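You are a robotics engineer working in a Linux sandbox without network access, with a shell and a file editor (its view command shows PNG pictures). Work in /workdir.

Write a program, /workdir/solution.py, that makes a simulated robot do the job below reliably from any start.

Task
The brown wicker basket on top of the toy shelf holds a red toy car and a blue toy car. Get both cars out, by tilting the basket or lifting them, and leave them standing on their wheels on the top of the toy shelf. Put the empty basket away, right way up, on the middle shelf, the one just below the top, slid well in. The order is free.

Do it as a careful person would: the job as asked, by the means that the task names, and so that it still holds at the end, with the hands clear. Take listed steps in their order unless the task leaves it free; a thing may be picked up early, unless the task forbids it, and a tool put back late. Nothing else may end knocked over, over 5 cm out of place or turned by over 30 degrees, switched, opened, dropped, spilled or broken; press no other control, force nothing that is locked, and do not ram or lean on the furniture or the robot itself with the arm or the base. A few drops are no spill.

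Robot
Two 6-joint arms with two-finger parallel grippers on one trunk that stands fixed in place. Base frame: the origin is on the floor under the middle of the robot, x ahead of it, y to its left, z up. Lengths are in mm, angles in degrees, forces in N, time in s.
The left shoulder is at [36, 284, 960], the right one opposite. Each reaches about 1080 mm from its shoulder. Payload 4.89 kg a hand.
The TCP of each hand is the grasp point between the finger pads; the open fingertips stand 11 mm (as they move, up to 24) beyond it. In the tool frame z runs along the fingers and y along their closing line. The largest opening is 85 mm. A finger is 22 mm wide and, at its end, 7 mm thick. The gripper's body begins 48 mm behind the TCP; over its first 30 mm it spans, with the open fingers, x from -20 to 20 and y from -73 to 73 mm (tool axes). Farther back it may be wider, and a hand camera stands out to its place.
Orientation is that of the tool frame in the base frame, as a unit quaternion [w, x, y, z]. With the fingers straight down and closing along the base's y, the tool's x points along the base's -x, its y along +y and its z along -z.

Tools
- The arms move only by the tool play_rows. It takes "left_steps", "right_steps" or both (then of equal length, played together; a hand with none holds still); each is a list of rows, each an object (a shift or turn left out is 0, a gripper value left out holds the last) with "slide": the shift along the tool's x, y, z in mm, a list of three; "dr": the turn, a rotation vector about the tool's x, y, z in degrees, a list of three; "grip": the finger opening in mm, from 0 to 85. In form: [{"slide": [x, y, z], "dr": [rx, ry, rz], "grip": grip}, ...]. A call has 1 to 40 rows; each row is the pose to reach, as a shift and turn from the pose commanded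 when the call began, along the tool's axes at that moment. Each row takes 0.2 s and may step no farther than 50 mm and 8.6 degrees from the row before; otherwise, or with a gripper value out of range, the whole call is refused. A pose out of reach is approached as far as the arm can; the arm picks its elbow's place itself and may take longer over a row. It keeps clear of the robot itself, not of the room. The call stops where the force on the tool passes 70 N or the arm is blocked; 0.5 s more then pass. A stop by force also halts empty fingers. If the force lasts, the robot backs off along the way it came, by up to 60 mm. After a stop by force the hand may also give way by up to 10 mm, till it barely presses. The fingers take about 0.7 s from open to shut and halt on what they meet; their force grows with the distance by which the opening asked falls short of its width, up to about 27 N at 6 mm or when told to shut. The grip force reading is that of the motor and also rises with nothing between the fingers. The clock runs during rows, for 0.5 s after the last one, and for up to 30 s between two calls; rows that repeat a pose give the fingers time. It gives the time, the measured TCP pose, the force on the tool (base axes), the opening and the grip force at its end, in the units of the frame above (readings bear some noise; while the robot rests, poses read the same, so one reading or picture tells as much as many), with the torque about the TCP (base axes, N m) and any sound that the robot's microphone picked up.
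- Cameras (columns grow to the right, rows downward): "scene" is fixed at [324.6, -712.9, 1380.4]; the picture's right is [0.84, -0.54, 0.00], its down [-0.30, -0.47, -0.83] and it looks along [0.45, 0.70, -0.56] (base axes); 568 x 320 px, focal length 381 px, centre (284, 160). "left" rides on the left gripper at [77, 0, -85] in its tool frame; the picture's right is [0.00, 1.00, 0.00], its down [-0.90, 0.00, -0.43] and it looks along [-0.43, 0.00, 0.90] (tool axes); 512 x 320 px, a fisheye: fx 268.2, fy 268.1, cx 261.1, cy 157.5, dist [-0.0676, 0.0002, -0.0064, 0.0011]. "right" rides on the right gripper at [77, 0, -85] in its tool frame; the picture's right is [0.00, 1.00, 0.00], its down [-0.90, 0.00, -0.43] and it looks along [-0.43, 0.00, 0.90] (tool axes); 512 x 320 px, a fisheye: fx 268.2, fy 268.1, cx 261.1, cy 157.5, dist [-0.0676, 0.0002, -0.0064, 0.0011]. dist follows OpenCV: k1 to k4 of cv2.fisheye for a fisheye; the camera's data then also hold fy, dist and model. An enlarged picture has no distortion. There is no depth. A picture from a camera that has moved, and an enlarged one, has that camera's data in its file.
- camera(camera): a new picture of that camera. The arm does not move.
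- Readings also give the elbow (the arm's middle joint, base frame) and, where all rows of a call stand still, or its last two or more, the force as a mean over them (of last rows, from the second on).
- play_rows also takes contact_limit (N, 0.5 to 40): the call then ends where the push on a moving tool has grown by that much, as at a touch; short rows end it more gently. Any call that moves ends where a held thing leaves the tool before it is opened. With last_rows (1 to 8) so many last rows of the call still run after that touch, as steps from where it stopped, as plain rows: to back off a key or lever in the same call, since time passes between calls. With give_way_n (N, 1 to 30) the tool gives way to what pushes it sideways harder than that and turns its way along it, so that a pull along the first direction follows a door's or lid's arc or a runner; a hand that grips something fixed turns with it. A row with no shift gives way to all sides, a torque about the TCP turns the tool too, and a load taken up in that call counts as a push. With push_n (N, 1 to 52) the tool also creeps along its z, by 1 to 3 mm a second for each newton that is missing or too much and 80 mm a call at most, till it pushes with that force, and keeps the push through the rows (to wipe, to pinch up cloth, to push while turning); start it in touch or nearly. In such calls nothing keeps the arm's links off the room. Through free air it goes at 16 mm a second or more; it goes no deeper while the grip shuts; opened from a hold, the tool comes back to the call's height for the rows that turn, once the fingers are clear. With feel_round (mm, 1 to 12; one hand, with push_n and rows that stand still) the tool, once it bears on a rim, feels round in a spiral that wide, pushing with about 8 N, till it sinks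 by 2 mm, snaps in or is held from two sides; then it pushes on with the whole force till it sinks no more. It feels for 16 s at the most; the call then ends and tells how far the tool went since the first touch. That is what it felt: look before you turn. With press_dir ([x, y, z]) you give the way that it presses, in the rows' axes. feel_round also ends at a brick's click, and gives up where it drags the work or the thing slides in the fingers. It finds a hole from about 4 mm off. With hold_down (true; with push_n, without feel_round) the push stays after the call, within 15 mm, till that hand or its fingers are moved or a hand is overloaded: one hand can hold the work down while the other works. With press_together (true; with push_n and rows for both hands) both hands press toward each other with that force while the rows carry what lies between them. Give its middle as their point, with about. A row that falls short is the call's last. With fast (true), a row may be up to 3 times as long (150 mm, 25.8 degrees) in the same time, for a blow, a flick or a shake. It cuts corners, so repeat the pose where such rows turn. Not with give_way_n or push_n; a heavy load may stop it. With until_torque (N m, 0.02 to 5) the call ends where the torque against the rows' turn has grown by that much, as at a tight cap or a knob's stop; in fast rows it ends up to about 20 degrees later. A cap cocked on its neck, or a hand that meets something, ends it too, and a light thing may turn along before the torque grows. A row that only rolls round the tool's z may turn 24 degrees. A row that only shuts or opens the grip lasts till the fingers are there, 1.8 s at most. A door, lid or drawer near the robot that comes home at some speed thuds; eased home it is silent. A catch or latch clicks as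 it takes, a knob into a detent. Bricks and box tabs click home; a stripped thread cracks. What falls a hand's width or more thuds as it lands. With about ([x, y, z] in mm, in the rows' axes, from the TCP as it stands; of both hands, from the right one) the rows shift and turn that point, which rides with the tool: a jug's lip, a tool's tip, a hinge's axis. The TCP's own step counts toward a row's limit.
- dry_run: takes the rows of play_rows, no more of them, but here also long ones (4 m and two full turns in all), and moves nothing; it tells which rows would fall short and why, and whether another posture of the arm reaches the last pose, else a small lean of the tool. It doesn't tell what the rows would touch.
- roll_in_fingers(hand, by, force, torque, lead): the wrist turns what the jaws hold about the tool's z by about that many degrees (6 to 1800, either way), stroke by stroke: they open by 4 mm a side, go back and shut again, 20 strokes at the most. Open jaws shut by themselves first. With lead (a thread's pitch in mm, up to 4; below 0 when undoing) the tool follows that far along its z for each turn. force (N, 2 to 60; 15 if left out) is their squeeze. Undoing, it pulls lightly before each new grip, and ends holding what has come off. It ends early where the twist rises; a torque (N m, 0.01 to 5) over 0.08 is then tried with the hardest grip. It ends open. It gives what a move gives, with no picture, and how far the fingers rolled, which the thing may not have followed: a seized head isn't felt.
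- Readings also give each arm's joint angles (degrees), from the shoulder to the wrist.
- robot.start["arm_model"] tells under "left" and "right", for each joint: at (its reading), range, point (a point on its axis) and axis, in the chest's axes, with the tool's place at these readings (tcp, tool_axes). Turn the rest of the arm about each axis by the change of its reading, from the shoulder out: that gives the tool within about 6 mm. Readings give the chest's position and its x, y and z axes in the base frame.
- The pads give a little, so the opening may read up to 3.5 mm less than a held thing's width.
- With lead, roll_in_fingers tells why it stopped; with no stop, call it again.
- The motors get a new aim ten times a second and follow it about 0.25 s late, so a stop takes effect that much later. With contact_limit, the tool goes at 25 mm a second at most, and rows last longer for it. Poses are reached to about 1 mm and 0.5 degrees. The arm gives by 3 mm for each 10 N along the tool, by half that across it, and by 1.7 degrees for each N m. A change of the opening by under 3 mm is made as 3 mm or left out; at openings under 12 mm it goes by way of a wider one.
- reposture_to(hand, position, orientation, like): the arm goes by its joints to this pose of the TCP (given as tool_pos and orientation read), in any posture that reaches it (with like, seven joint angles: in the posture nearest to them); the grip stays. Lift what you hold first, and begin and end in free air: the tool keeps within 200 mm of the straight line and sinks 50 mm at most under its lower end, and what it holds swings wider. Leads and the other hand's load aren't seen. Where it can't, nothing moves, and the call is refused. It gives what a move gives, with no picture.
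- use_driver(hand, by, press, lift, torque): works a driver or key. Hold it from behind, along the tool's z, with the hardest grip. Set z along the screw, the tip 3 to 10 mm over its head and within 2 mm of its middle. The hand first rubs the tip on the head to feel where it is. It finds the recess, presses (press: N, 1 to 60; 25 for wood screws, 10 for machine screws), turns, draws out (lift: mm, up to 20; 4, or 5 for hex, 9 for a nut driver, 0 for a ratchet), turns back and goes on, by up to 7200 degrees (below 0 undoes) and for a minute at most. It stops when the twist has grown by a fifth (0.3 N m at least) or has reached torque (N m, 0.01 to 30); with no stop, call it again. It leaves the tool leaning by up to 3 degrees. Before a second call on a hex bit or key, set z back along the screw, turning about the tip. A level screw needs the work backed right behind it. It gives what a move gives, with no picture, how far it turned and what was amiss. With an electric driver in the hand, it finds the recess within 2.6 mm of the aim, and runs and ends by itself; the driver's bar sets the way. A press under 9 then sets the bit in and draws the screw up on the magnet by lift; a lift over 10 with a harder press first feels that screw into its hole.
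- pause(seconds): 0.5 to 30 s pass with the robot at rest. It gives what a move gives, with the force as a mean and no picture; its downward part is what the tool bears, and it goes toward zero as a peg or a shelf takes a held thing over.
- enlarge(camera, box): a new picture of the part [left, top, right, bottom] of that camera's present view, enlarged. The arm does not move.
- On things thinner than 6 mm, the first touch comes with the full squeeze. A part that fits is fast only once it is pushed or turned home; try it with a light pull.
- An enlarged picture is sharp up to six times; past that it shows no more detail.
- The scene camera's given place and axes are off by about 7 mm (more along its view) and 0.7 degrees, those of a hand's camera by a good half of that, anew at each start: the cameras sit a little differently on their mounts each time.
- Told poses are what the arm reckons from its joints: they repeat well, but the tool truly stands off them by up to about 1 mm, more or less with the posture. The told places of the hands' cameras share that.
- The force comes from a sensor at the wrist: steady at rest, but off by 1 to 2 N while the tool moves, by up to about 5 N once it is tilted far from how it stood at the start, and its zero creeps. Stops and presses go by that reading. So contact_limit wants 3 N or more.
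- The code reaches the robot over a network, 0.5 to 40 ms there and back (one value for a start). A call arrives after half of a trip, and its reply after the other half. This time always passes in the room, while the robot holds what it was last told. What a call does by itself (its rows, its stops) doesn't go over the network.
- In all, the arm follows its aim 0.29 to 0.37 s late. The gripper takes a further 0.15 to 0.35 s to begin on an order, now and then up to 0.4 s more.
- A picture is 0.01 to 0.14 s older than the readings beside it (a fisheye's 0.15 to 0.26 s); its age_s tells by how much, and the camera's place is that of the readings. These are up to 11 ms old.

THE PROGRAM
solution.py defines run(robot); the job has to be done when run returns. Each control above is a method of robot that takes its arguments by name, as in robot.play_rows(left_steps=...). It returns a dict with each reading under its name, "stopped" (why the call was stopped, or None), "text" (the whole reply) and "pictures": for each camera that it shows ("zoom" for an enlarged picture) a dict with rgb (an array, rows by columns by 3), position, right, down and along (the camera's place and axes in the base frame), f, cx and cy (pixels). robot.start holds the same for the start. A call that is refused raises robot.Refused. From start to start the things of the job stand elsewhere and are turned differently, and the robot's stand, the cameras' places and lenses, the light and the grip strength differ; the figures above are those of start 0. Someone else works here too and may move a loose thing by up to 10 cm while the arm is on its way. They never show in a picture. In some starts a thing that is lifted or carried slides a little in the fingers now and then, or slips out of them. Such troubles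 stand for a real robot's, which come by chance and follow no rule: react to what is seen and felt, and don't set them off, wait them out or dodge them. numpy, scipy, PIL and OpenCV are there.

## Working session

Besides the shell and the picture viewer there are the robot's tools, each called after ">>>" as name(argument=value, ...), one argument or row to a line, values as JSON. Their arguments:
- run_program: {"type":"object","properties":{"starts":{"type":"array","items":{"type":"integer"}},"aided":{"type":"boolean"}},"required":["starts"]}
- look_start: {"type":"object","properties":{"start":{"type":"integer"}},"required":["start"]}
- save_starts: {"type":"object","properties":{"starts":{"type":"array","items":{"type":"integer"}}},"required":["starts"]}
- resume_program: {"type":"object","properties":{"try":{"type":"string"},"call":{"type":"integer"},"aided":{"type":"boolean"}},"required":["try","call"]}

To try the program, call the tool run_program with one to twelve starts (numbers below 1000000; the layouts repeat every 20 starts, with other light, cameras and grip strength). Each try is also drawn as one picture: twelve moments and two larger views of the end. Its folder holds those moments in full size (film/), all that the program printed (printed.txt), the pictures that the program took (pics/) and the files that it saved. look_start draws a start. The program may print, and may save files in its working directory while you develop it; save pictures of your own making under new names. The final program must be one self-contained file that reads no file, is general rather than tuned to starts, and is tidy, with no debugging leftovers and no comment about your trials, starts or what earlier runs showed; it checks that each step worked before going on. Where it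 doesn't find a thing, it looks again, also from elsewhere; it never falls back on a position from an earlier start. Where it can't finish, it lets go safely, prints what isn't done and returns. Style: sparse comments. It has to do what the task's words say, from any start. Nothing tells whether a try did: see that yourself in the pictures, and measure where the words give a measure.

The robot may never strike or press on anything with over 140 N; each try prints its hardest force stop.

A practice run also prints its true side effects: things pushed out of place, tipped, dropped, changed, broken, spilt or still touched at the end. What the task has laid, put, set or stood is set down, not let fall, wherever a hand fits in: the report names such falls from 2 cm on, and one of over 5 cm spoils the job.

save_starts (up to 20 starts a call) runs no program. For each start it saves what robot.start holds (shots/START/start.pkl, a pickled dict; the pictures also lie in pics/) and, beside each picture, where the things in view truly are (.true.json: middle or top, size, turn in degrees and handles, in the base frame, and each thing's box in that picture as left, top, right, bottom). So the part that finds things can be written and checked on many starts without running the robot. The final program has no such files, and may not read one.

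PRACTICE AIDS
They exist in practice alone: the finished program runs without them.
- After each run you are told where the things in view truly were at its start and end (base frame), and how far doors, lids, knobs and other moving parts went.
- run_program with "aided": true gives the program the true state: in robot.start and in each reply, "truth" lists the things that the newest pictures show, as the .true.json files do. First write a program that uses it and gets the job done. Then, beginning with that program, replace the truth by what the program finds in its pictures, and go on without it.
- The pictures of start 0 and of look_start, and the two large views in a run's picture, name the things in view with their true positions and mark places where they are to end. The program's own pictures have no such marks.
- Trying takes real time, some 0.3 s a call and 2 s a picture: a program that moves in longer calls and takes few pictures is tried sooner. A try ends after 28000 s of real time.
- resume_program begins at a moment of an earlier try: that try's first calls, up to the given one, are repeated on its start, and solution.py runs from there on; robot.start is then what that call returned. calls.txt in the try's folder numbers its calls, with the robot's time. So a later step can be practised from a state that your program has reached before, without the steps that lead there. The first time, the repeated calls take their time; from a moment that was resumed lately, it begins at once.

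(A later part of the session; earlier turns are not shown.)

```bash
cd /workdir && cat src/f_job.py src/g_run.py
```

```text
class Scene:
    """What is known of the shelf and the things on it, and the free moves that it takes to know it."""

    def __init__(self, robot):
        self.arms = Arms(robot)
        self.poses, self.level, self.cars, self.clutter = {}, TOP, {}, []

    @property
    def shelf(self):
        return Frame.flat(self.poses['shelf'])

    @property
    def basket(self):
        return Frame.flat(self.poses['basket'], self.level) if 'basket' in self.poses else None

    def obstacles(self, *without):
        floor = 'floor' not in without
        things = {'shelf': (self.shelf, SHELF[1 - floor:] + WALLS + self.clutter), 'stand': (Frame.flat((0, 0, 0)), STAND),
                  'basket': (self.basket, BASKET[:4 + floor]), **{colour: (car, CAR) for colour, car in self.cars.items()}}
        return [thing for name, thing in things.items() if name not in without and thing[0] is not None]

    def travel(self, hand, goal, opening=85):
        """Go through free air: straight, over the top or in front of the shelf."""
        def detour(pose, x, z):
            drawn = self.shelf.axes[:, 0] * min(x - self.shelf.into(pose.origin)[0], 0)
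            return [pose.moved(drawn) if pose.origin[2] < TOP else pose.raised(z), pose.raised(z).moved(drawn)]

        start, other, routes = self.arms.aim[hand], HANDS[hand == 'left'], []
        for x, z in ((999, 0), (999, 900), (999, 980), (-230, 0), (-300, 0), (-230, 900), (-300, 900), (-230, 980)):
            corners_ = [p for p in detour(start, x, z) + detour(goal, x, z)[::-1]
                        if min(np.linalg.norm(p.origin - end.origin) for end in (start, goal)) > 1]
            path = line(start, corners_ + [goal], 36)
            room = np.minimum(clearance(hand, [start] + path, opening, self.obstacles()),
                              gap_between({hand: [start] + path, other: [self.arms.aim[other]]}))
            routes.append((room.min() - min(room[0], room[-1], 18), room.min() - min(room[0], room[-1], 0), path))
            if routes[-1][0] > -1:
                break
        _, margin, path = max(routes, key=lambda route: route[0])
        if margin < -3:
            raise Trouble(f'no free way for the {hand} hand')
        if self.arms.play({hand: path}, opening):
            return
        if np.linalg.norm(self.arms.aim[hand].origin - goal.origin) > 30:
            raise Trouble(f'the {hand} hand was stopped on its way')

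    def park(self, hand):
        goal = Frame((340, 330 if hand == 'left' else -330, 1080), DOWN)
        if np.linalg.norm(self.arms.aim[hand].origin - goal.origin) > 20:
            self.travel(hand, goal)

    def viewpoint(self, hand, x, y, distance=340):
        """A tool pose from which the hand's camera looks down at this place of the shelf's top, or None."""
        for tilt in (14, 21, 28, 35, 42):
            axes = pointing(self.shelf.yaw, tilt - 23)
            eye = self.shelf.out([x, y, TOP + 50] + distance * turn('y', -tilt) @ UP)
            pose = Frame(eye - axes @ [77, 0, -85], axes)
            if clearance(hand, [pose], 85, self.obstacles())[0] > 8:
                return pose
        return None

    def look_down(self, x, y, hands=('right', 'left')):
        for hand in hands:
            pose = self.viewpoint(hand, x, y)
            if pose is not None:
                other = HANDS[hand == 'left']
                if gap_between({hand: [pose], other: [self.arms.aim[other]]})[0] < 40:
                    self.park(other)
                self.travel(hand, pose)
                return self.arms.view(hand)
        raise Trouble('no place to look at the shelf from')

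    def survey(self):
        pictures = self.arms.readings['pictures']
        views = [self.arms.view(name, pictures[name]) for name in HANDS + ('scene',)]
        for x, pitch in ((430, 0), (380, 20), (0, 0)):
            fit_scene(views[:2], {}, [], reaches=(16, 12, 8, 4), calibrate=True)
            self.poses['shelf'], share = find_shelf(views)
            if share > .45:
                break
            if not x:
                raise Trouble('the shelf was not found')
            self.arms.go({hand: Frame((x, y, 1150), pointing(0, pitch)) for hand, y in zip(HANDS, (170, -250))})
            views = [self.arms.view(name) for name in HANDS + ('scene',)]
        close = [self.look_down(0, 210, ['left']), self.look_down(-20, -165, ['right'])]
        views = views[:2] + close
        fit_scene(views, {}, [], reaches=(16, 12, 8, 4), calibrate=True)
        self.poses['shelf'], share = best_fit(views, {}, 'shelf', [self.poses['shelf']], (48, 100))
        if share < .4:
            raise Trouble('the shelf was not found')
        self.poses = fit_scene(views, self.poses, ['shelf'], calibrate=True)
        self.poses['basket'], share = find_basket(close, self.poses['shelf'])
        if share > .5:
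            self.poses = fit_scene(views, self.poses, ['shelf', 'basket'], reaches=(4, 3, 3), calibrate=True)
        self.see_clutter(close[0])
        self.park('left')

    def see_clutter(self, view):
        self.clutter = find_clutter(view, self.shelf) or self.clutter

    def see_car(self, view, colour):
        car = find_car(view, colour, self.shelf, self.basket if self.level == TOP else None)
        if car is not None:
            self.cars[colour] = car
        return car

    def locate_basket(self):
        x, y, _ = self.shelf.into(self.basket.origin)
        for place in ((x, y), (x - 40, y + 80), (-40, -200), (-40, 100)):
            view = self.look_down(*place)
            pose, share = find_basket([view], self.poses['shelf'])
            if share > .5:
                self.poses['basket'] = pose
                if np.linalg.norm(self.shelf.into(self.basket.origin)[:2] - place) > 60:
                    view = self.look_down(*self.shelf.into(self.basket.origin)[:2])
                    self.poses['basket'], _ = best_fit([view], self.poses, 'basket', [pose], (28, 28))
                return view
        raise Trouble('the basket was not found on the top of the shelf')

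    def locate_car(self, colour, view=None):
        """Find a car and see it from nearly above."""
        places = [(-20, y) for y in (200, -200, 0)]
        if colour in self.cars:
            places.insert(0, self.shelf.into(self.cars[colour].origin)[:2])
        for _ in range(6):
            view = view or self.look_down(*places.pop(0))
            self.see_clutter(view)
            car = self.see_car(view, colour)
            if car is not None and abs(self.shelf.axes[:, 1] @ (car.origin - view.camera().origin)) < 160:
                return car
            if car is not None:
                places.insert(0, self.shelf.into(car.origin)[:2])
            if not places:
                break
            view = None
        self.cars.pop(colour, None)
        raise Trouble(f'the {colour} car was not found')

    def in_basket(self, car):
        return self.level == TOP and (abs(self.basket.into(car.origin)[:2]) < [BX, BY]).all()


def changed(a, b, distance, angle):
    return np.linalg.norm(a.origin - b.origin) > distance or angle_between(a.axes, b.axes) > angle


class CarMover:
    def __init__(self, scene):
        self.scene, self.arms, self.stood = scene, scene.arms, set()

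    def stands(self, colour):
        car = self.scene.cars.get(colour)
        return (colour in self.stood and car is not None and car.axes[2, 2] > .9 and not self.scene.in_basket(car)
                and (abs(self.scene.shelf.into(car.out(CAR_PARTS))[..., :2]) < [DEEP + 5, WIDE + 5]).all())

    def floor(self, car):
        return TOP + WICKER * self.scene.in_basket(car)

    def grasps(self, colour, hand):
        """The grasps for which this hand has room, the best first."""
        car, obstacles, rated = self.scene.cars[colour], self.scene.obstacles('floor', colour), []
        for grasp in sorted(car_grasps(car, self.floor(car)), key=lambda g: g.cost):
            if len(rated) > 7 and 12 - grasp.cost < rated[7][0]:
                break
            tool = grasp.tool
            poses = [tool, tool.back(25), tool.back(50), tool.back(50).raised(900), tool.moved(45 * UP), tool.raised(900)]
            if clearance(hand, poses[::3], grasp.opening, []).min() > 2:
                room = clearance(hand, poses, grasp.opening, obstacles).min()
                if room > 2:
                    swing = angle_between(tool.axes, pointing(self.scene.shelf.yaw, 0))
                    rated = sorted(rated + [(min(room, 12) - grasp.cost - .04 * swing, grasp)], key=lambda r: -r[0])
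        return rated[:8]

    def spots(self, colour, grasp):
        """Where to set the car down, the best first. A car that lies tipped is set so that it rolls toward its wheels."""
        scene, car = self.scene, self.scene.cars[colour]
        roll = np.degrees(np.arctan2(car.axes[2, 1], car.axes[2, 2]))
        rolls = [0] if abs(roll) < 45 else [42 * np.sign(roll)] if abs(roll) < 150 else [132, -132]
        inside = scene.in_basket(car) and not grasp.firm
        if inside:
            places = scene.basket.out([(x, y, 0) for x in (-40, -20, 0, 20, 40) for y in range(-60, 61, 20)])
        else:
            places = scene.shelf.out([(x, y, 0) for x in range(-50, 51, 20) for y in range(-310, 311, 20)])
        places[:, 2] = TOP + 20
        space = np.min([box_distance(f.into(places), boxes) for f, boxes in scene.obstacles('floor', colour)], 0)
        cost = .1 * np.linalg.norm(places - car.origin, axis=1) - np.minimum(space, 75)
        if not inside:
            cost += .4 * abs(scene.shelf.into(places)[:, 0] + 10)
        if not inside and scene.level == TOP:
            away = box_distance(scene.basket.into(places), [((-BX - 300, -BY, 0), (BX, BY, BZ))])
            last = any(self.stands(other) for other in COLOURS if other != colour)
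            cost += .5 * abs(away - (110 if last else 205)) + 2 * np.maximum(105 - away, 0)
            space = np.minimum(space, away - 30)
        yaws = np.r_[car.yaw, scene.shelf.yaw + np.arange(0, 360, 30)]
        rated = [(c + .1 * abs(wrap(yaw - car.yaw)) + .15 * abs(wrap(yaw - scene.shelf.yaw, 180)) * (not inside), p, yaw, r)
                 for c, p, s in zip(cost, places, space) if s > 56 for yaw in yaws for r in rolls]
        return [resting((*p[:2], yaw), r, TOP + WICKER * inside) for _, p, yaw, r in sorted(rated, key=lambda r: r[0])[:600]]

    def choose_spot(self, colour, hand, grasp):
        spots = self.spots(colour, grasp)
        tools = [spot @ grasp.held for spot in spots]
        obstacles = self.scene.obstacles('floor', colour)
        if spots:
            reach = np.minimum(clearance(hand, tools, 85, []), clearance(hand, [t.raised(900) for t in tools], 85, []))
            for k in np.flatnonzero(reach > 10)[:150]:
                poses = [tools[k], tools[k].back(50), tools[k].moved(50 * UP), tools[k].raised(900)]
                above_floor = tools[k].out(hand_points(grasp.width + 16))[:, 2].min() > self.floor(spots[k]) + 1
                if above_floor and clearance(hand, poses, grasp.width + 16, obstacles).min() > 10:
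                    return spots[k]
        return None

    def plan(self, colours):
        """The best (colour, hand, grasp) for which there is also a place to set the car down."""
        for hands in (['right'], ['left']):
            options = [(score, colour, hand, grasp) for colour in colours for hand in hands for score, grasp in self.grasps(colour, hand)]
            for _, colour, hand, grasp in sorted(options, key=lambda o: -o[0]):
                if self.choose_spot(colour, hand, grasp) is not None:
                    return colour, hand, grasp
        raise Trouble('no way to take the ' + ' or the '.join(colours) + ' car')

    def take(self, colour, hand, grasp):
        """Go down in steps, looking after each, and shut the fingers only if the car is where it was."""
        scene, arms, car = self.scene, self.arms, self.scene.cars[colour]
        hold, planned = car.inverse() @ grasp.tool, car
        scene.park(HANDS[hand == 'left'])
        scene.travel(hand, grasp.tool.back(50).raised(890), grasp.opening)
        for distance, slack in ((50, 9), (22, 7), (0, 5)):
            tool = (car @ hold).back(distance)
            free = arms.go({hand: tool}, 20, contact_limit=4)
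            seen = scene.see_car(arms.view(hand), colour)
            if not free or seen is None or changed(seen, car, slack, 12) or changed(seen, planned, 10, 12):
                break
            car = seen
        else:
            arms.grip([hand], 0)
            if arms.holds(hand, grasp.width - 8, grasp.width + 14):
                return True
        self.let_go(hand, grasp.opening, max(50 - distance, 0))
        return False

    def let_go(self, hand, opening, distance):
        self.arms.grip([hand], opening)
        near = self.arms.aim[hand].back(distance)
        self.arms.play({hand: line(self.arms.aim[hand], [near, near.raised(890)], 25)})

    def carry_path(self, colour, hand, grasp, spot):
        """The lowest way to a pose over the spot on which the car and the hand pass everything."""
        start, end = self.arms.aim[hand], spot @ grasp.held
        load, obstacles = grasp.held.into(CAR_PARTS.reshape(-1, 3)), self.scene.obstacles('floor', colour)
        bottom = min(pose.out(load)[:, 2].min() - pose.origin[2] for pose in (start, end))
        for height in (25, 72, BZ + 30):
            ends = [pose.raised(TOP + height - bottom) for pose in (start, end)]
            across = line(ends[0], ends[1:], 25)
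            points = np.array([pose.out(load) for pose in ends[:1] + across])
            room = np.min([box_distance(f.into(points), boxes).min(1) for f, boxes in obstacles], 0)
            if room.min() > min(20, room[0] - 1) and clearance(hand, across, grasp.width, obstacles).min() > 2:
                break
        return line(start, ends[:1], 20) + across

    def put(self, colour, hand, grasp):
        scene, arms = self.scene, self.arms
        for _ in range(3):
            spot, clutter = self.choose_spot(colour, hand, grasp), scene.clutter
            if spot is None:
                break
            arms.play({hand: self.carry_path(colour, hand, grasp, spot)})
            if not arms.holds(hand, 20, 60):
                return False
            scene.see_clutter(arms.view(hand))
            tool = spot @ grasp.held
            if changed(arms.aim[hand].raised(2000), tool.raised(2000), 15, 15):
                continue
            if not scene.clutter or scene.clutter == clutter or box_distance(scene.shelf.into(spot.origin), scene.clutter) > 50:
                break
        else:
            spot = None
        tool = (spot or scene.cars[colour]) @ grasp.held
        arms.go({hand: tool.raised(arms.aim[hand].origin[2])}, 25)
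        if arms.aim[hand].origin[2] > tool.origin[2] + 45:
            arms.go({hand: tool.moved(45 * UP)}, 20)
        if arms.holds(hand, 20, 60):
            arms.go({hand: tool.moved(-8 * UP)}, 10, contact_limit=4)
        scene.cars[colour] = spot or scene.cars[colour]
        return arms.holds(hand, 20, 60) and spot is not None and spot.axes[2, 2] > .9

    def run(self):
        scene = self.scene
        for _ in range(14):
            left = [colour for colour in COLOURS if not self.stands(colour)]
            if not left:
                return
            view = scene.locate_basket() if scene.level == TOP else None
            for colour in left:
                scene.locate_car(colour, view)
            colour, hand, grasp = self.plan(left)
            if self.take(colour, hand, grasp):
                self.stood.discard(colour)
                if self.put(colour, hand, grasp):
                    self.stood.add(colour)
                self.let_go(hand, grasp.width + 16, 50)
                scene.locate_car(colour, self.arms.view(hand))
        raise Trouble('the cars would not stay where they were put')


class BasketMover:
    """Carries the basket by its front and left walls to the edge of the middle shelf, then pushes it in."""
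    SET_DOWN, LET_GO = -145, -95

    def __init__(self, scene):
        self.scene, self.arms = scene, scene.arms

    @staticmethod
    def holds(side):
        """Cost, tool frame in the basket's frame and length of the approach, for the ways to pinch a wall."""
        for lean, along, way in itertools.product((0, 15, 30, 45), (-60, -30, 0), (1, -1)):
            c, s = np.cos(np.radians(lean)), np.sin(np.radians(lean))
            z = BZ - min(48 * c - 20 * s - 6, 34)
            if side == 'left' and way > 0:
                yield .15 * lean - .08 * along, Frame((along, BY - 3, z), turn('y', -lean) @ DOWN), 72 / c
            elif side == 'front':
                axes = turn('z', 90 * way) @ turn('y', -lean) @ DOWN
                yield .3 * lean - .05 * along, Frame((3 - BX, along * way, z), axes), 72 / c

    def at(self, x, y, z):
        return self.scene.shelf @ Frame.flat((x, y, 0), z)

    def way(self, y):
        """The basket's poses from where it stands to over the edge of the middle shelf."""
        lifted = self.scene.basket.moved(30 * UP)
        out = lifted.moved(self.scene.shelf.axes[:, 0] * (-200 - self.scene.shelf.into(lifted.origin)[0]))
        return [lifted, out, self.at(-292, y, TOP + 30), self.at(-292, y, 600), self.at(-200, y, MIDDLE + 55),
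                self.at(self.SET_DOWN, y, MIDDLE + 45)]

    def options(self, hand, side, y):
        basket, obstacles, rated = self.scene.basket, self.scene.obstacles('basket'), []
        way = line(basket, self.way(y) + [self.at(self.SET_DOWN, y, MIDDLE)], 60)
        last = self.at(self.LET_GO if side == 'front' else self.SET_DOWN, y, MIDDLE)
        for cost, hold, approach in self.holds(side):
            poses = [(basket @ hold).back(approach)] + [pose @ hold for pose in [basket] + way]
            ends = [last @ hold, (last @ hold).back(approach)]
            if clearance(hand, poses + ends, 40, []).min() > 3:
                fits = box_distance(np.concatenate([hold.back(d).out(hand_points(40)) for d in range(0, 80, 12)]), BASKET).min()
                room = clearance(hand, poses + ends, 40, obstacles).min()
                if fits > 3 and room > 0:
                    rated.append((cost, room, hold, approach, poses))
        return rated

    def plan(self):
        """Where along the shelf the basket goes, and for each hand its hold and the length of its approach."""
        plans = []
        for y in (-110, -30, -170, 60):
            for a, b in itertools.product(self.options('left', 'left', y), self.options('right', 'front', y)):
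                room = min(a[1], b[1], gap_between({'left': a[4], 'right': b[4]}).min())
                if room > 0:
                    plans.append((a[0] + b[0] - min(room, 25), y, {'left': a[2:4], 'right': b[2:4]}))
            if plans and y != -110:
                break
        for y, hand in itertools.product((-60, 60, -170), ('right', 'left')):
            if not plans:
                plans = [(cost - min(room, 25), y, {hand: (hold, approach)})
                         for cost, room, hold, approach, _ in self.options(hand, 'front', y) if abs(hold.origin[1]) < 1]
        if not plans:
            raise Trouble('no way to carry the basket')
        return min(plans, key=lambda plan: plan[0])[1:]

    def holding(self, hands):
        return [hand for hand in hands if self.arms.holds(hand, 2.5, 12)]

    def take(self, holds):
        """Go down in steps, looking after each, and shut the fingers only if the basket is where it was."""
        scene, arms, planned = self.scene, self.arms, self.scene.basket
        for hand in set(HANDS) - set(holds):
            scene.park(hand)
        for hand in sorted(holds, reverse=True):
            scene.travel(hand, (planned @ holds[hand][0]).back(holds[hand][1]), 40)
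        for part in (1, .5, 0):
            free = part == 1 or arms.go({hand: (scene.basket @ hold).back(approach * part)
                                         for hand, (hold, approach) in holds.items()}, 20, contact_limit=5)
            if not free:
                break
            if part:
                views = [arms.view(hand) for hand in holds]
                scene.poses['basket'], share = best_fit(views, scene.poses, 'basket', [scene.poses['basket']], (12, 12))
                if share < .3 or changed(scene.basket, planned, 12, 4):
                    break
        else:
            arms.grip(holds, 0)
            if len(self.holding(holds)) == len(holds):
                return True
        self.let_go(holds, 1 - part)
        return False

    def let_go(self, holds, part=1):
        self.arms.grip(holds, 40)
        self.arms.go({hand: self.arms.aim[hand].back(approach * part) for hand, (_, approach) in holds.items()}, 20)

    def now(self, holds):
        hand = max(holds)
        return self.arms.aim[hand] @ holds[hand][0].inverse()

    def move(self, holds, goals, step=20, **options):
        path = line(self.now(holds), goals, step)
        return self.arms.play({hand: [pose @ hold for pose in path] for hand, (hold, _) in holds.items()}, **options)

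    def carry(self, y, holds):
        """Returns whether the basket has left the top."""
        scene, way = self.scene, self.way(y)
        if not self.move(holds, way[:1], 10) or len(self.holding(holds)) < len(holds):
            self.move(holds, [scene.basket], 10, contact_limit=5)
            self.let_go(holds)
            return False
        for goal in way[1:]:
            for _ in range(3):
                if not self.holding(holds) or self.move(holds, [goal]):
                    break
        if not self.holding(holds):
            raise Trouble('the basket slipped out of the fingers')
        self.move(holds, [self.at(self.SET_DOWN, y, MIDDLE - 2)], 10, contact_limit=4)
        front = {max(holds): holds[max(holds)]}
        scene.level, scene.poses['basket'] = MIDDLE, np.r_[self.now(holds).origin[:2], scene.shelf.yaw]
        if len(holds) > 1:
            self.let_go({'left': holds['left']})
        self.move(front, [self.now(front).moved(scene.shelf.axes[:, 0] * (self.LET_GO - self.SET_DOWN))], 10)
        scene.poses['basket'][:2] = self.now(front).origin[:2]
        self.let_go(front)
        return True

    def push_poses(self, hand):
        """Tool poses to look at the basket on the middle shelf from, to begin the push and to end it."""
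        scene, rated = self.scene, []
        x, y, _ = scene.shelf.into(scene.basket.origin)
        for pitch, back in itertools.product((35, 45, 55), (-280, -250, -220)):
            axes = pointing(0, pitch)
            tip = (hand_points(85) @ axes[0]).max()
            poses = [scene.shelf @ Frame(p, axes) for p in ((back, y, MIDDLE + 170), (min(x - BX - tip - 25, -160), y, MIDDLE + 55),
                                                            (DEEP - 2 * BX - tip + 2, y, MIDDLE + 55))]
            rated.append((min(clearance(hand, line(poses[0], poses, 40), 85, scene.obstacles('basket')).min(), 20) - .2 * pitch - .05 * back, poses))
        return max(rated, key=lambda r: r[0])

    def push(self):
        scene, arms = self.scene, self.arms
        hand = max(HANDS, key=lambda hand: self.push_poses(hand)[0] + 15 * (hand == 'right'))
        scene.park(HANDS[hand == 'left'])
        for attempt in range(4):
            scene.travel(hand, self.push_poses(hand)[1][0])
            views = [arms.view(hand)]
            pose, share = best_fit(views, scene.poses, 'basket', [scene.poses['basket']], (130, 110), MIDDLE)
            if share > .35:
                scene.poses['basket'] = pose
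                outline = scene.shelf.into(scene.basket.out(corners((-BX, -BY, 0), (BX, BY, BZ))))
                if attempt and outline[:, 0].min() > 12 - DEEP:
                    return
            elif attempt > 1:
                break
            _, start, end = self.push_poses(hand)[1]
            scene.travel(hand, start)
            arms.go({hand: end}, 20, contact_limit=8)
            shift = scene.shelf.axes[:, 0] * (DEEP - BX + 2 - scene.shelf.into(scene.basket.origin)[0])
            scene.poses['basket'][:2] += (shift + scene.shelf.axes[:, 0] * (scene.shelf.axes[:, 0] @ (arms.aim[hand].origin - end.origin)))[:2]
            arms.go({hand: start}, 25)
        raise Trouble('the basket is not seen well in on the middle shelf')

    def run(self):
        for _ in range(6):
            self.scene.locate_basket()
            y, holds = self.plan()
            if self.take(holds) and self.carry(y, holds):
                return self.push()
        raise Trouble('no firm hold on the basket')


def run(robot):
    scene = Scene(robot)
    cars = CarMover(scene)
    try:
        scene.survey()
        cars.run()
        BasketMover(scene).run()
        for colour in COLOURS:
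            scene.locate_car(colour)
        cars.run()
        print('Done: both cars stand on the top, the basket is on the middle shelf.')
    except (Trouble, robot.Refused) as trouble:
        print(f'Not done: {trouble}.')
```

```bash
cd /workdir && cat src/d_cars.py src/c_find.py; cat dev/z_dev.py dev/mk.sh dev/t19.py
```

```text
def rounded(lo, hi, r):
    middle, half = (np.array(hi) + lo) / 2, (np.array(hi) - lo) / 2
    return np.concatenate([middle + corners(-h, h) for h in half - r * (1 - np.eye(3))] + [middle + corners(-half, half) * (1 - .42 * r / half)])


def wheel(x, side):
    return [(x + 12 * np.cos(a), side * y, -8 + 12 * np.sin(a)) for a in np.arange(16) * np.pi / 8 for y in (19, 25)]


# A car's frame has its origin in the middle of its extent, x toward the bonnet and z up.
CAR_PARTS = np.array([rounded((-45, -19, -14), (45, 19, 6), 5), rounded((-36, -16, 3), (10, 16, 20), 5)]
                     + [wheel(x, side) for side in (-1, 1) for x in (-28, 28)])
CAR = [((-45, -25, -20), (45, 25, 6)), ((-36, -16, 6), (10, 16, 20))]
RESTS = (0, 115, -115, 180, 90, -90)
Grasp = collections.namedtuple('Grasp', 'cost tool held width opening firm')


def resting(pose, roll, level):
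    axes = turn('z', pose[2]) @ turn('x', roll)
    return Frame([pose[0], pose[1], level - (CAR_PARTS @ axes[2]).min()], axes)


def paint(view, colour):
    """For each pixel, how surely it has this colour, from -1 to 1."""
    a, b = view.colour[..., 0] - view.colour[..., 1], view.colour[..., 1] - view.colour[..., 2]
    margin = {'red': np.minimum(a - .4 * b - .52, b), 'blue': np.minimum(-a - b - .12, .1 - a),
              'violet': np.minimum.reduce([a - b - .3, a - .15, .02 - b])}[colour]
    return np.clip(margin / .12, -1, 1) * view.valid


def draw_car(view, camera, car, corner, shape):
    """Where the car's painted body, wooden cab and wheels show in a part of the picture, a channel for each."""
    eye = car.into(camera.origin)
    outlines = np.round((view.project(car.out(CAR_PARTS), camera) - corner) * 16).astype(np.int32)
    order = [0, 1 if eye[2] > 6 else -1] + [2 if eye[1] < -19 else -2] * 2 + [2 if eye[1] > 19 else -2] * 2
    image = np.zeros(shape, np.uint8)
    for k in np.argsort(order):
        cv2.fillConvexPoly(image, cv2.convexHull(outlines[k]), np.eye(3)[min(k, 2)].tolist(), cv2.LINE_8, 4)
    return image


def find_car(view, colour, shelf, basket):
    """The frame of the car of this colour, on the shelf's top or in the basket, or None."""
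    camera, places = view.camera(), view.on_level(view.pixels, TOP + 25)
    allowed = (abs(shelf.into(places)[..., :2]) < [DEEP + 30, WIDE + 20]).all(-1)
    if basket is not None:
        allowed |= (abs(basket.into(places)[..., :2]) < [BX, BY]).all(-1)
    sure = paint(view, colour) * allowed
    area = (np.linalg.norm(places - camera.origin, axis=-1) / view.focal[0]) ** 2
    n, labels = cv2.connectedComponents(cv2.dilate((sure > .5).astype(np.uint8), np.ones((9, 9), np.uint8)))
    sizes = np.bincount(labels[sure > .5], area[sure > .5], n)
    if sizes.max() < 350:
        return None
    blob = (labels == sizes.argmax()) & (sure > .5)
    middle = np.average(places[blob], 0, area[blob])
    around = view.pixels[(np.linalg.norm(places - middle, axis=-1) < 85) & (view.inside > 0)]
    corner = around.min(0)
    part = np.s_[corner[1]:around[:, 1].max() + 1, corner[0]:around[:, 0].max() + 1]
    painted, level = sure[part], TOP
    plain = painted < -.9
    warmth, light = cv2.GaussianBlur(view.colour[..., 1] - view.colour[..., 2], (0, 0), 1.)[part], view.light[part]
    wood = np.minimum((warmth - np.median(warmth[plain]) - .09) / .06, -painted)
    rubber = np.minimum.reduce([(np.median(light[plain]) - light - .3) / .2, (.27 - warmth) / .08, -painted])
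    sure = np.dstack([painted, np.clip(wood, -1, 1), np.clip(rubber, -.3, 1)]) * view.valid[part][..., None]
    if basket is not None:
        level += WICKER * (abs(basket.into(middle)[:2]) < [BX, BY]).all()
        behind = hidden(basket.into(camera.origin), basket.into(places[part].reshape(-1, 3)), BASKET[:4])
        sure[behind.reshape(painted.shape) & (painted < 0)] = 0
    sure = (sure * area[part][..., None] / 3500).astype(np.float32)

    def agreement(pose, roll):
        return float(draw_car(view, camera, resting(pose, roll, level), corner, sure.shape).ravel() @ sure.ravel())

    def climb(pose, roll, steps):
        score = agreement(pose, roll)
        for step in steps:
            for _ in range(8):
                tried = [pose + step * move for move in np.r_[np.eye(3), -np.eye(3)] * [1, 1, 2]]
                better, other = max(((agreement(p, roll), p) for p in tried), key=lambda t: t[0])
                if better <= score:
                    break
                score, pose = better, other
        return score + .03 * (roll == 0), pose, roll

    fits = []
    for roll in RESTS:
        guesses = [np.r_[(middle - turn('z', yaw) @ [15 * (roll == 0), 0, 0])[:2], yaw] for yaw in range(0, 360, 20)]
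        fits += [climb(pose, roll, (5,)) for pose in sorted(guesses, key=lambda p: -agreement(p, roll))[:3]]
    fits = [climb(pose, roll, (2.5, 1, .5)) for _, pose, roll in sorted(fits, key=lambda f: -f[0])[:5]]
    score, pose, roll = max(fits, key=lambda f: f[0])
    return resting(pose, roll, level) if score > .25 else None


def find_clutter(view, shelf):
    """Boxes, in the shelf's frame, round the letter block on the shelf's top."""
    places = shelf.into(view.on_level(view.pixels, TOP + 30))
    steep = view.rays(view.pixels)[..., 2] < -.7
    seen = (paint(view, 'violet') > .5) & (abs(places[..., :2]) < [DEEP + 10, WIDE + 10]).all(-1) & steep
    seen &= cv2.dilate((np.maximum(paint(view, 'red'), paint(view, 'blue')) > .9).astype(np.uint8), np.ones((5, 5), np.uint8)) == 0
    if seen.sum() < 12:
        return []
    x, y, _ = np.median(places[seen], 0)
    return [((x - 32, y - 32, TOP), (x + 32, y + 32, TOP + 42))]


def car_grasps(car, level):
    """Ways to take a car: cost, tool frame, the same in the car's frame once it is squeezed, width, opening, firmness."""
    up = car.axes[2]
    k = 1 if abs(up[1]) > abs(up[2]) else 2
    down = -np.sign(up[k]) * np.eye(3)[k]
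    holds = [((-4, 0, 3), 2, 34, 10, level, True)] if k == 1 else [((0, 0, -8), 1, 38, 13, level, True)]
    if up[2] > .9:
        holds.append(((-13, 0, 13), 0, 46, 5, level + 24, False))
    for (middle, axis, width, depth, floor, firm), way, pitch, roll, spare in itertools.product(
            holds, (1, -1), (0, 12, -12, 24, -24), (0, 9, -9, 18, -18), (26, 16)):
        closing = way * np.eye(3)[axis]
        axes = np.array([np.cross(closing, down), closing, down]).T @ turn('y', pitch)
        tool = car @ Frame(middle, axes @ turn('x', roll))
        reach = depth - finger_tip(width)
        lowest = min(tool.out(hand_points(opening) + reach * UP)[:, 2].min() for opening in (width, width + spare))
        short = max(floor + 4 - lowest, 0) / -tool.axes[2, 2]
        along = Frame((reach - short) * UP, np.eye(3))
        cost = .15 * abs(pitch) + .3 * abs(roll) + .3 * (26 - spare) + .3 * short + 20 * (not firm)
        if short < depth + 4:
            yield Grasp(cost, tool @ along, Frame(middle, axes) @ along, width, width + spare, firm)


def best_fit(views, poses, name, guesses, spans, level=TOP):
    """The best supported pose near the guesses. Parallel edges make false fits, so it is also tried shifted."""
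    def rated(pose):
        return support(views, {**poses, name: pose}, name, level), pose

    def best(candidates, n):
        return [pose for _, pose in sorted(map(rated, candidates), key=lambda r: -r[0])[:n]]

    def refined(candidates):
        return best([fit_scene(views, {**poses, name: pose}, [name], level)[name] for pose in candidates], 1)[0]

    pose = refined(guesses)
    for axis in (1, 0, 1):
        shifts = np.outer(np.arange(-spans[axis], spans[axis] + 1, 4), np.eye(3)[axis])
        pose = refined([pose] + best([np.r_[p[:2], pose[2]] for p in Frame.flat(pose).out(shifts)], 3))
    return rated(pose)[::-1]


def find_shelf(views):
    guesses = search_rectangle(views, [v.light for v in views], 752, (143, 398), (1, 0, 0, 0), np.arange(-75, 76, 2.5), 6)
    return best_fit([v for v in views if v.name in HANDS], {}, 'shelf', guesses, (48, 100))


def find_basket(views, shelf):
    def allowed(points):
        return (abs(Frame.flat(shelf).into(points)[..., :2] + [55, 0]) < [95, WIDE - BX + 10]).all(-1)

    yaws = shelf[2] + np.arange(-48, 49, 4)
    guesses = search_rectangle(views, [v.cool for v in views], TOP + BZ, (BX, BY), (-1,) * 4, yaws, 6, allowed)
    return best_fit(views, {'shelf': shelf}, 'basket', guesses, (28, 28))


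# ---- development logging
import pickle, time, traceback, sys
_log = None
def log(*a):
    _log.write(' '.join(map(str, a)) + '\n'); _log.flush()
np.set_printoptions(precision=1, suppress=True, linewidth=220)
_state = {'n': 0, 'scene': None, 'call': 0}
def _loc(p):
    sc = _state['scene']
    return np.round(sc.shelf.into(p) if sc and 'shelf' in sc.poses else np.array(p)).astype(int)
def _brief(T):
    sc = _state['scene']; y = sc.shelf.yaw if sc and 'shelf' in sc.poses else 0
    return '; '.join(f"{t['name'].split()[-1]} {_loc(t['centre'])} {wrap(t['yaw'] - y - 90 * ('car' in t['name'])):.0f} t{t['tilt']:.0f}" for t in T or [] if 'tilt' in t and any(k in t['name'] for k in ('car', 'basket')))
class _Robot:
    def __init__(s, robot): s.r = robot; s.start = robot.start; s.Refused = robot.Refused
    def camera(s, camera):
        r = s.r.camera(camera=camera); _state['call'] += 1; A = _state['scene'].arms; sc = _state['scene']
        pickle.dump({'cam': camera, 'tag': sys._getframe(2).f_code.co_name, 'pic': r['pictures'][camera], 'truth': r.get('truth'), 'mounts': dict(A.mounts), 'poses': dict(sc.poses), 'level': sc.level,
                     'readings': {k: v for k, v in A.readings.items() if k not in ('pictures', 'truth', 'text')}}, open(f"v{_state['call']:03d}.pkl", 'wb'))
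        log(f"{_state['call']:3d} cam {camera} #", _brief(r.get('truth')))
        return r
    def pause(s, **kw):
        _state['call'] += 1; log(f"{_state['call']:3d} pause"); return s.r.pause(**kw)
    def play_rows(s, **kw):
        r = s.r.play_rows(**kw); _state['call'] += 1
        who = [f.f_code.co_name for f in (sys._getframe(k) for k in (2, 3, 4))]
        who = next((w for w in who if w not in ('go', 'grip', 'move', 'back_off')), '') + ('/grip' if who[0] == 'grip' else '')
        for h in HANDS:
            if h + '_steps' in kw:
                log(f"{_state['call']:3d} {who} {h[0]} t{r['t']:.0f}", _loc(r[h + '_tool_pos']), 'F', np.round(r[h + '_wrist_force']).astype(int), 'o', r[h + '_opening'], round(r[h + '_gripper_force']), (r['stopped'] or '')[:75])
        return r
def _wrap(owner, name, show):
    f = owner[name] if isinstance(owner, dict) else getattr(owner, name)
    def g(*a, **k):
        t = time.time(); r = f(*a, **k); log('     ', name, show(r, *a), f'({time.time() - t:.1f}s)'); return r
    owner.__setitem__(name, g) if isinstance(owner, dict) else setattr(owner, name, g)
def _fr(c):
    return None if c is None else f"{_loc(c.origin)} {wrap(c.yaw - _state['scene'].shelf.yaw):.0f} roll {np.degrees(np.arctan2(c.axes[2, 1], c.axes[2, 2])):.0f}"
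def _eu(f): return np.round(Rotation.from_matrix(f.axes @ DOWN.T).as_euler('ZXY', degrees=True))
_wrap(globals(), 'find_car', lambda r, v, c, *a: f'{c} {_fr(r)}')
_wrap(globals(), 'best_fit', lambda r, v, p, n, *a: f'{n} {r[0] if n == "shelf" else _fr(Frame.flat(r[0]))} {r[1]:.2f}')
_wrap(CarMover, 'plan', lambda r, *a: f'{r[0]} {r[1]} cost {r[2].cost:.1f} o {r[2].opening} firm {r[2].firm} {_loc(r[2].tool.origin)} {_eu(_state["scene"].shelf.inverse() @ r[2].tool)}')
_wrap(CarMover, 'choose_spot', lambda r, *a: _fr(r))
_wrap(BasketMover, 'plan', lambda r, *a: f'{r[0]} ' + str({h: (v[0].origin, _eu(v[0])) for h, v in r[1].items()}).replace('array', ''))
_init = Scene.__init__
def _new(s, robot): _init(s, robot); _state['scene'] = s
Scene.__init__ = _new
_run = run
def run(robot):
    global _log
    _log = open('log.txt', 'w')
    pickle.dump(dict(robot.start), open('start.pkl', 'wb'))
    try: _run(_Robot(robot))
    except Exception: log(traceback.format_exc()); raise
    if 'truth' in robot.start:
        T = [t for c in ('scene', 'right', 'left') for t in robot.camera(camera=c)['truth']]
        log('END', _brief(list({str(t): t for t in T}.values())))
#!/bin/bash
cd /workdir; cat src/[a-y]_*.py ${@} > solution.py; python3 -m pyflakes solution.py 2>/dev/null; python3 -c "exec(open('solution.py').read())"
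exec(open('dev/lib.py').read())
def eu(f): return np.round(Rotation.from_matrix(f.axes @ DOWN.T).as_euler('ZXY', degrees=True))
def mkscene(s):
    d=pickle.load(open(f'/workdir/shots/{s}/start.pkl','rb'))
    class R: start=d
    sc=Scene(R); V,th=start_views(s); sc.poses={k:th[k] for k in('shelf','basket')}
    x,y,_=sc.shelf.into(th['block']) if 'block' in th else (81,250,0); sc.clutter=[((x-32,y-32,TOP),(x+32,y+32,TOP+42))]
    for c,yy in (('red',60),('blue',-60)): sc.cars[c]=resting([*sc.basket.out([0,yy,0])[:2],sc.shelf.yaw+180],0,746)
    return sc
if __name__=='__main__':
  for s in (0,1,2,3,4,7,11,14,16):
    t=time.time(); sc=mkscene(s); cm=CarMover(sc); out=[s,sc.poses['shelf'],sc.shelf.into(sc.basket.origin)[:2]]
    left=list(COLOURS)
    while left:
        c,h,g=cm.plan(left); sp=cm.choose_spot(c,h,g); sc.cars[c]=sp; cm.stood.add(c); left.remove(c)
        out+=[c[0],h[0],g.opening,eu(sc.shelf.inverse()@g.tool),sc.shelf.into(sp.origin)[:2],round(sp.yaw-sc.shelf.yaw)]
    bm=BasketMover(sc); y,H=bm.plan(); out+=['|',y,*[(h[0],v[0].origin,eu(v[0])) for h,v in H.items()]]
    sc.level=MIDDLE; sc.poses['basket']=np.r_[sc.shelf.out([-95,y,0])[:2],sc.shelf.yaw]; r,P=bm.push_poses('right'); out+=['push %.0f'%r,eu(sc.shelf.inverse()@P[0])[2]]
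    print(*[str(o).replace('array','').replace('. ',' ').replace('.,',',').replace('  ',' ') for o in out],round(time.time()-t,1))
```

```bash
cd /workdir && cat src/b_see.py; cat dev/lib.py; ls runs shots | head -80
```

```text
class View:
    """A picture with its camera. `mounts` holds what is known of each camera's mounting error."""

    def __init__(self, name, picture, mounts, tool=None, opening=85.):
        self.name, self.data, self.mounts, self.tool, self.opening = name, picture, mounts, tool, opening
        self.colour = np.log(cv2.GaussianBlur(picture['rgb'].astype(np.float32), (0, 0), .8) + 4)
        self.light, self.cool = self.colour.mean(-1), 2 * (self.colour[..., 2] - self.colour[..., 0])
        self.fisheye = picture.get('model') == 'fisheye'
        self.focal = np.array([picture['f'], picture.get('fy', picture['f'])])
        self.centre = np.array([picture['cx'], picture['cy']]) - .5
        self.told = Frame(picture['position'], np.array([picture[k] for k in ('right', 'down', 'along')], float).T)
        rows, cols = self.light.shape
        self.pixels = np.stack(np.meshgrid(np.arange(cols), np.arange(rows)), -1)
        self.inside = np.zeros((rows, cols), np.uint8)
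        self.inside[2:-2, 2:-2] = 1
        if self.fisheye:
            self.inside[np.linalg.norm(self.pixels - self.centre, axis=-1) > 252] = 0
        self.valid = self.inside.copy()
        if tool is not None:
            self.mask(tool, finger_boxes(opening), 4)

    def camera(self, error=None):
        error = self.mounts[self.name] if error is None else error
        return self.told @ Frame(error[:3], Rotation.from_rotvec(error[3:], degrees=True).as_matrix())

    def bend(self, angle):
        k, a2 = self.data['dist'], angle * angle
        return 1 + a2 * (k[0] + a2 * (k[1] + a2 * (k[2] + a2 * k[3])))

    def project(self, points, camera=None):
        d = (camera or self.camera()).into(points)
        r = np.hypot(d[..., 0], d[..., 1]) + 1e-9
        angle = np.minimum(np.arctan2(r, d[..., 2]), 1.45)
        spread = angle * self.bend(angle) if self.fisheye else np.tan(angle)
        return d[..., :2] * (spread / r)[..., None] * self.focal + self.centre

    def rays(self, pixels):
        xy = (np.asarray(pixels, float) - self.centre) / self.focal
        r = np.linalg.norm(xy, axis=-1) + 1e-9
        angle = r if self.fisheye else np.arctan(r)
        for _ in range(6 * self.fisheye):
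            angle = np.minimum(r / self.bend(angle), 1.45)
        return np.concatenate([xy * (np.sin(angle) / r)[..., None], np.cos(angle)[..., None]], -1) @ self.camera().axes.T

    def on_level(self, pixels, z):
        eye, rays = self.camera().origin, self.rays(pixels)
        return eye + rays * ((z - eye[2]) / np.minimum(rays[..., 2:], -.05))

    def mask(self, frame, boxes, grow):
        cover = np.zeros_like(self.valid)
        for box in boxes:
            outline = cv2.convexHull(np.clip(self.project(frame.out(corners(*box))), -3000, 3000).astype(np.int32))
            cv2.fillConvexPoly(cover, outline, 1)
        self.valid[cv2.dilate(cover, np.ones((2 * grow + 1,) * 2, np.uint8)) > 0] = 0

    def mask_spheres(self, centres, radii):
        eye, rays = self.camera().origin, self.rays(self.pixels)
        for offset, radius in zip(centres - eye, radii):
            self.valid[rays @ offset > np.sqrt(max(offset @ offset - radius ** 2, 0))] = 0

    @staticmethod
    def sample(image, pixels, how=cv2.INTER_LINEAR):
        pixels = np.clip(pixels, -3000, 3000).astype(np.float32)
        return cv2.remap(image, pixels[..., 0], pixels[..., 1], how)


def search_rectangle(views, images, z, half, signs, yaws, keep, allowed=None):
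    """Flat poses at which the images show a level rectangle, best first.

    signs: for its near, far, right and left side, 1 if brighter inside, -1 if darker, 0 for either.
    """
    cell = 5.
    grid = np.stack(np.meshgrid(np.arange(150, 1450, cell), np.arange(-900, 900, cell), [z], indexing='ij'), -1)[:, :, 0]
    slopes = []
    for view, image in zip(views, images):
        pixels = view.project(grid)
        seen = cv2.erode(view.sample(view.valid, pixels, cv2.INTER_NEAREST), np.ones((5, 5), np.uint8))
        gx, gy = np.gradient(cv2.GaussianBlur(view.sample(cv2.GaussianBlur(image, (0, 0), 1.), pixels), (0, 0), .8))
        size = np.hypot(gx, gy) + 1e-9
        slopes.append((gx / size, gy / size, seen * size / (size + .03)))
    reach = int(np.hypot(*half) / cell) + 2
    found = []
    for yaw in yaws:
        axes, score = turn('z', yaw)[:2, :2], 0
        for side, sign in enumerate(signs):
            k, way = side // 2, side % 2 * 2 - 1
            outward = axes[:, k] * way
            fit = 0
            for gx, gy, weight in slopes:
                agree = -(gx * outward[0] + gy * outward[1])
                fit = fit + weight * (np.maximum(agree * sign, 0) if sign else .7 * abs(agree)) ** 5
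            line = outward * half[k] + np.arange(-half[1 - k], half[1 - k], cell)[:, None] * axes[:, 1 - k]
            kernel = np.zeros((2 * reach + 1,) * 2, np.float32)
            kernel[tuple((np.round(line / cell).astype(int) + reach).T)] = 1 / len(line)
            fit = cv2.filter2D(cv2.GaussianBlur(fit.astype(np.float32), (0, 0), 1.), -1, kernel, borderType=cv2.BORDER_CONSTANT)
            score = score + np.sqrt(np.maximum(fit, 0) + .02)
        if allowed is not None:
            score = score * allowed(grid)
        peaks = np.argwhere((score == cv2.dilate(score, np.ones((7, 7), np.uint8))) & (score > .8 * score.max()))
        found += [(score[i, j], np.array([grid[i, j, 0], grid[i, j, 1], yaw])) for i, j in peaks]
    best = []
    for _, pose in sorted(found, key=lambda f: -f[0]):
        if all(np.hypot(*(pose - p)[:2]) > 16 or abs(pose[2] - p[2]) > 7 for p in best):
            best.append(pose)
        if len(best) == keep:
            break
    return best


def edge_model(lines, spacing):
    """Points along edges: place, direction, and the way into the darker side (zero if unknown)."""
    out = []
    for a, b, *dark in lines:
        length = np.linalg.norm(np.subtract(b, a))
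        n, along = max(int(length / spacing), 2), np.subtract(b, a) / length
        places = a + np.outer((np.arange(n) + .5) / n * length, along)
        out.append(np.stack(np.broadcast_arrays(places, along, dark[0] if dark else 0.), 1))
    return np.concatenate(out)


@functools.lru_cache(None)
def shelf_edges():
    lines = [((-DEEP, -WIDE, z), (-DEEP, WIDE, z)) for z in (TOP, TOP - 20, MIDDLE, MIDDLE - 20)]
    lines += [((x, -WIDE, 760), (x, WIDE, 760), (way, 0, 0)) for x, way in ((DEEP, -1), (148, 1))]
    for s, (y, way) in itertools.product((-1, 1), ((WIDE, -1), (400, 1))):
        lines += [((-140, s * y, 760), (140, s * y, 760), (0, s * way, 0)), ((-145, s * y, 450), (-145, s * y, 750))]
    return edge_model(lines, 20)


def basket_edges(eye):
    """The basket's outline as seen from the eye."""
    lines = []
    for k, way in itertools.product((0, 1), (-1, 1)):
        outward, along = np.eye(3)[k] * way, np.eye(3)[1 - k] * ((BX, BY)[1 - k] - 22)
        facing = eye @ outward > (BX, BY)[k]
        middle = outward * ((BX, BY)[k] - 1) + UP * (3 if facing else BZ - 1)
        lines.append((middle - along, middle + along, UP * facing - outward))
    return edge_model(lines, 10)


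def finger_edges(opening):
    lines, tip = [], finger_tip(opening)
    for s in (-1, 1):
        y = s * opening / 2
        lines += [((-8, y, tip), (8, y, tip), (0, s, -1)), ((-11, y, tip - 3), (-11, y, tip - 30), (1, s, 0)),
                  ((11, y + s * 2, tip), (11, y + s * 6, tip), (0, 0, -1))]
    return edge_model(lines, 3)


def match_edges(view, image, frame, edges, blockers, reach, valid):
    """For the visible edge points: their place in the model, the image edge near them, its normal and its worth."""
    eye = view.camera().origin
    points = frame.out(edges[:, 0])
    pixels = view.project(points)
    ok = view.sample(valid, pixels[None], cv2.INTER_NEAREST)[0] > 0
    for owner, boxes in blockers:
        ok &= ~hidden(owner.into(eye), owner.into(points), boxes)
    along = view.project(frame.out(edges[:, 0] + edges[:, 1])) - pixels
    along /= np.linalg.norm(along, axis=1)[:, None] + 1e-9
    normal = along[:, ::-1] * [-1, 1]
    dark = np.sign(((view.project(frame.out(edges[:, 0] + edges[:, 2])) - pixels) * normal).sum(1))
    edges, pixels, along, normal, dark = edges[ok], pixels[ok], along[ok], normal[ok], dark[ok]
    if not len(edges):
        return edges[:, 0], pixels, normal, np.zeros(0), np.zeros(0)
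    steps = np.arange(-reach - 1, reach + 1.01, .5)
    line = pixels[:, None] + steps[:, None] * normal[:, None]
    profile = np.mean([view.sample(image, line + t * along[:, None]) for t in (-3, -1, 1, 3)], 0)
    slope = profile[:, 2:] - profile[:, :-2]
    size = abs(slope) * (slope * dark[:, None] <= 0) * view.sample(valid, line[:, 1:-1], cv2.INTER_NEAREST)
    before, here, after = size[:, :-2], size[:, 1:-1], size[:, 2:]
    offsets = steps[2:-2]
    worth = (here > before) * (here >= after) * here ** 2 / (here ** 2 + .025 ** 2)
    at = np.arange(len(edges)), (worth * np.sqrt(here) / (1 + (2 * offsets / reach) ** 2)).argmax(1)
    offset = offsets[at[1]] + .25 * (before - after)[at] / np.minimum((before - 2 * here + after)[at], -1e-9) * (worth[at] > 0)
    return edges[:, 0], pixels + offset[:, None] * normal, normal, worth[at], offset


def match_scene(views, poses, name, reach, level):
    frames = {k: Frame.flat(pose, level * (k == 'basket')) for k, pose in poses.items()}
    frame, blockers = frames[name], [(frames['shelf'], SHELF)]
    if name == 'basket':
        return [match_edges(v, v.cool, frame, basket_edges(frame.into(v.camera().origin)), blockers, reach, v.valid) for v in views]
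    blockers += [(frames['basket'], BASKET)] if 'basket' in frames else []
    return [match_edges(v, v.light, frame, shelf_edges(), blockers, reach, v.valid) for v in views]


def support(views, poses, name, level=TOP):
    """The share of a thing's visible edges that the pictures bear out."""
    matches = match_scene(views, poses, name, 3, level)
    worth, offset = (np.concatenate([m[i] for m in matches]) for i in (3, 4))
    return float((worth / (1 + (offset / 2) ** 4)).sum() / (len(worth) + 15))


def fit_scene(views, poses, free, level=TOP, reaches=(7, 4, 3), calibrate=False):
    """Refine the poses named in `free` on the pictures' edges, and with `calibrate` the cameras' mounts too."""
    poses, mounts = dict(poses), views[0].mounts
    cameras = sorted({v.name for v in views}) if calibrate else []

    def unpack(x):
        return dict(zip(free, x[:3 * len(free)].reshape(-1, 3))), dict(zip(cameras, x[3 * len(free):].reshape(-1, 6)))

    def misfit(change):
        now, errors = unpack(start + change)
        out = [change[:3 * len(free)] / 40] + [e / [3, 3, 3, .35, .35, .35] for e in errors.values()]
        for view, name, (points, targets, normals, worth, _) in matches:
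            frame = view.tool if name == 'tool' else Frame.flat(now[name], level * (name == 'basket'))
            miss = ((view.project(frame.out(points), view.camera(errors.get(view.name))) - targets) * normals).sum(1)
            out.append(.6 * np.sign(miss) * np.sqrt(worth * np.log1p((4 * miss / reach) ** 2)))
        return np.concatenate(out)

    for reach in reaches:
        matches = [(v, name, m) for name in free for v, m in zip(views, match_scene(views, poses, name, reach, level))]
        matches += [(v, 'tool', match_edges(v, v.light, v.tool, finger_edges(v.opening), [], reach, v.inside)) for v in views if calibrate]
        start = np.concatenate([poses[name] for name in free] + [mounts[c] for c in cameras])
        now, errors = unpack(start + least_squares(misfit, 0 * start, max_nfev=6).x)
        poses.update(now)
        mounts.update(errors)
    return poses
import glob,pickle,json,time
for f in sorted(glob.glob('/workdir/src/[a-y]_*.py')): exec(compile(open(f).read(),f,'exec'))
def toolframe(d,h):
    q=d[h+'_orientation']; return Frame(d[h+'_tool_pos'],Rotation.from_quat([*q[1:],q[0]]).as_matrix())
def start_views(s):
    d=pickle.load(open(f'/workdir/shots/{s}/start.pkl','rb')); m={c:np.zeros(6) for c in ('left','right','scene')}
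    V=[View(c,d['pictures'][c],m,toolframe(d,c) if c!='scene' else None,d.get(c+'_opening',85)) for c in m]
    th={}
    for c in m:
        for t in json.load(open(f'/workdir/shots/{s}/pics/000_{c}.true.json'))['things']:
            if 'shelf' in t['name']: th['shelf']=np.array([*t['top'][:2],t['yaw']+90])
            if 'basket' in t['name']: th['basket']=np.array([*t['centre'][:2],t['yaw']])
            if 'block' in t['name']: th['block']=t['centre']
            if 'car' in t['name']: th.setdefault('cars',{})[tuple(t['centre'])]=t['yaw']
    return V,th
def show(v,poses,k=2,z=TOP,gamma=.7):
    im=(255*(v.data['rgb']/255.)**gamma).astype(np.uint8); im[v.valid==0]=im[v.valid==0]*.75+[30,0,0]
    im=cv2.resize(im,None,fx=k,fy=k,interpolation=cv2.INTER_CUBIC)
    fr={n:Frame.flat(p,z if n=='basket' else 0) for n,p in poses.items()}
    bl=[(fr[n],b) for n,b in (('shelf',SHELF),('basket',BASKET)) if n in fr]
    L=[(fr[n],shelf_edges() if n=='shelf' else basket_edges(fr[n].into(v.camera().origin)),bl if n=='shelf' else bl[:1],v.valid,v.light if n=='shelf' else v.cool) for n in fr]
    if v.tool is not None: L.append((v.tool,finger_edges(v.opening),[],v.inside,v.light))
    for f,e,b,val,img in L:
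        P,T,N,W,O=match_edges(v,img,f,e,b,3,val)
        for p,w,o in zip(v.project(f.out(P)),W,O):
            cv2.circle(im,tuple(np.round(((p+.5)*k-.5)*16).astype(int).tolist()),16,(0,255,0) if w>.3 and abs(o)<1.8 else (255,0,255),-1,cv2.LINE_AA,4)
    return im
def save(ims,cols,f='/workdir/dev/v.png'):
    H=max(i.shape[0] for i in ims);W=max(i.shape[1] for i in ims)
    M=np.zeros((H*((len(ims)+cols-1)//cols),W*cols,3),np.uint8)
    for k,i in enumerate(ims): M[H*(k//cols):H*(k//cols)+i.shape[0],W*(k%cols):W*(k%cols)+i.shape[1]]=i
    cv2.imwrite(f,M[...,::-1])
np.set_printoptions(precision=1,suppress=True,linewidth=200)
def load_view(f,mounts):
    d=pickle.load(open(f,'rb')); c=d['cam']
    class R: start=d['readings']
    A=Arms(R); A.mounts=mounts
    return A.view(c,d['pic']),d
def load_start(f,mounts):
    d=pickle.load(open(f,'rb'))
    class R: start=d
    A=Arms(R); A.mounts=mounts
    return [A.view(c,d['pictures'][c]) for c in mounts],d
def truth_poses(T):
    th={}
    for t in T:
        if 'shelf' in t['name']: th['shelf']=np.array([*t['top'][:2],t['yaw']+90])
        if 'basket' in t['name']: th['basket']=np.array([*t['centre'][:2],t['yaw']])
    return th
def new_mounts(): return {c:np.zeros(6) for c in ('left','right','scene')}
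def car_crop(v,c,col,size=230,extra=()):
    px=v.project(c.out(CAR_PARTS)); lo=px.reshape(-1,2).min(0); hi=px.reshape(-1,2).max(0); mid=(lo+hi)/2; h=(hi-lo).max()*.65; k=size/(2*h)
    M=np.array([[k,0,size/2-k*mid[0]],[0,k,size/2-k*mid[1]]])
    ims=[]
    for j,im in enumerate([(255*(v.data['rgb']/255.)**.7).astype(np.uint8)]+[np.repeat(((np.clip(x,-1,1)+1)*127).astype(np.uint8)[...,None],3,2) for x in (paint(v,col),*extra)]):
        im=cv2.warpAffine(im,M,(size,size),flags=cv2.INTER_CUBIC)
        for q in px: cv2.polylines(im,[cv2.convexHull(np.round((q@M[:,:2].T+M[:,2])*16).astype(np.int32))],True,(0,255,0),1,cv2.LINE_AA,4)
        ims.append(im)
    return np.hstack(ims)
runs:
002_start12
003_start12
004_start11
004_start6
005_start6
006_start21
006_start22
006_start23
006_start24
006_start25
006_start27
006_start28
006_start29
006_start30
006_start6
007_start22
008_start11
008_start24
008_start25
008_start27
008_start6
009_start11
009_start27
009_start6
010_start32
012_start0
012_start1
012_start11
012_start15
012_start16
012_start21
012_start29
012_start3
012_start36
012_start38
012_start7
012_start9

shots:
0
1
10
11
12
13
14
15
16
17
18
19
2
20
21
22
23
24
25
26
27
28
29
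3
30
31
32
33
34
35
36
37
38
39
4
5
6
7
8
9
```

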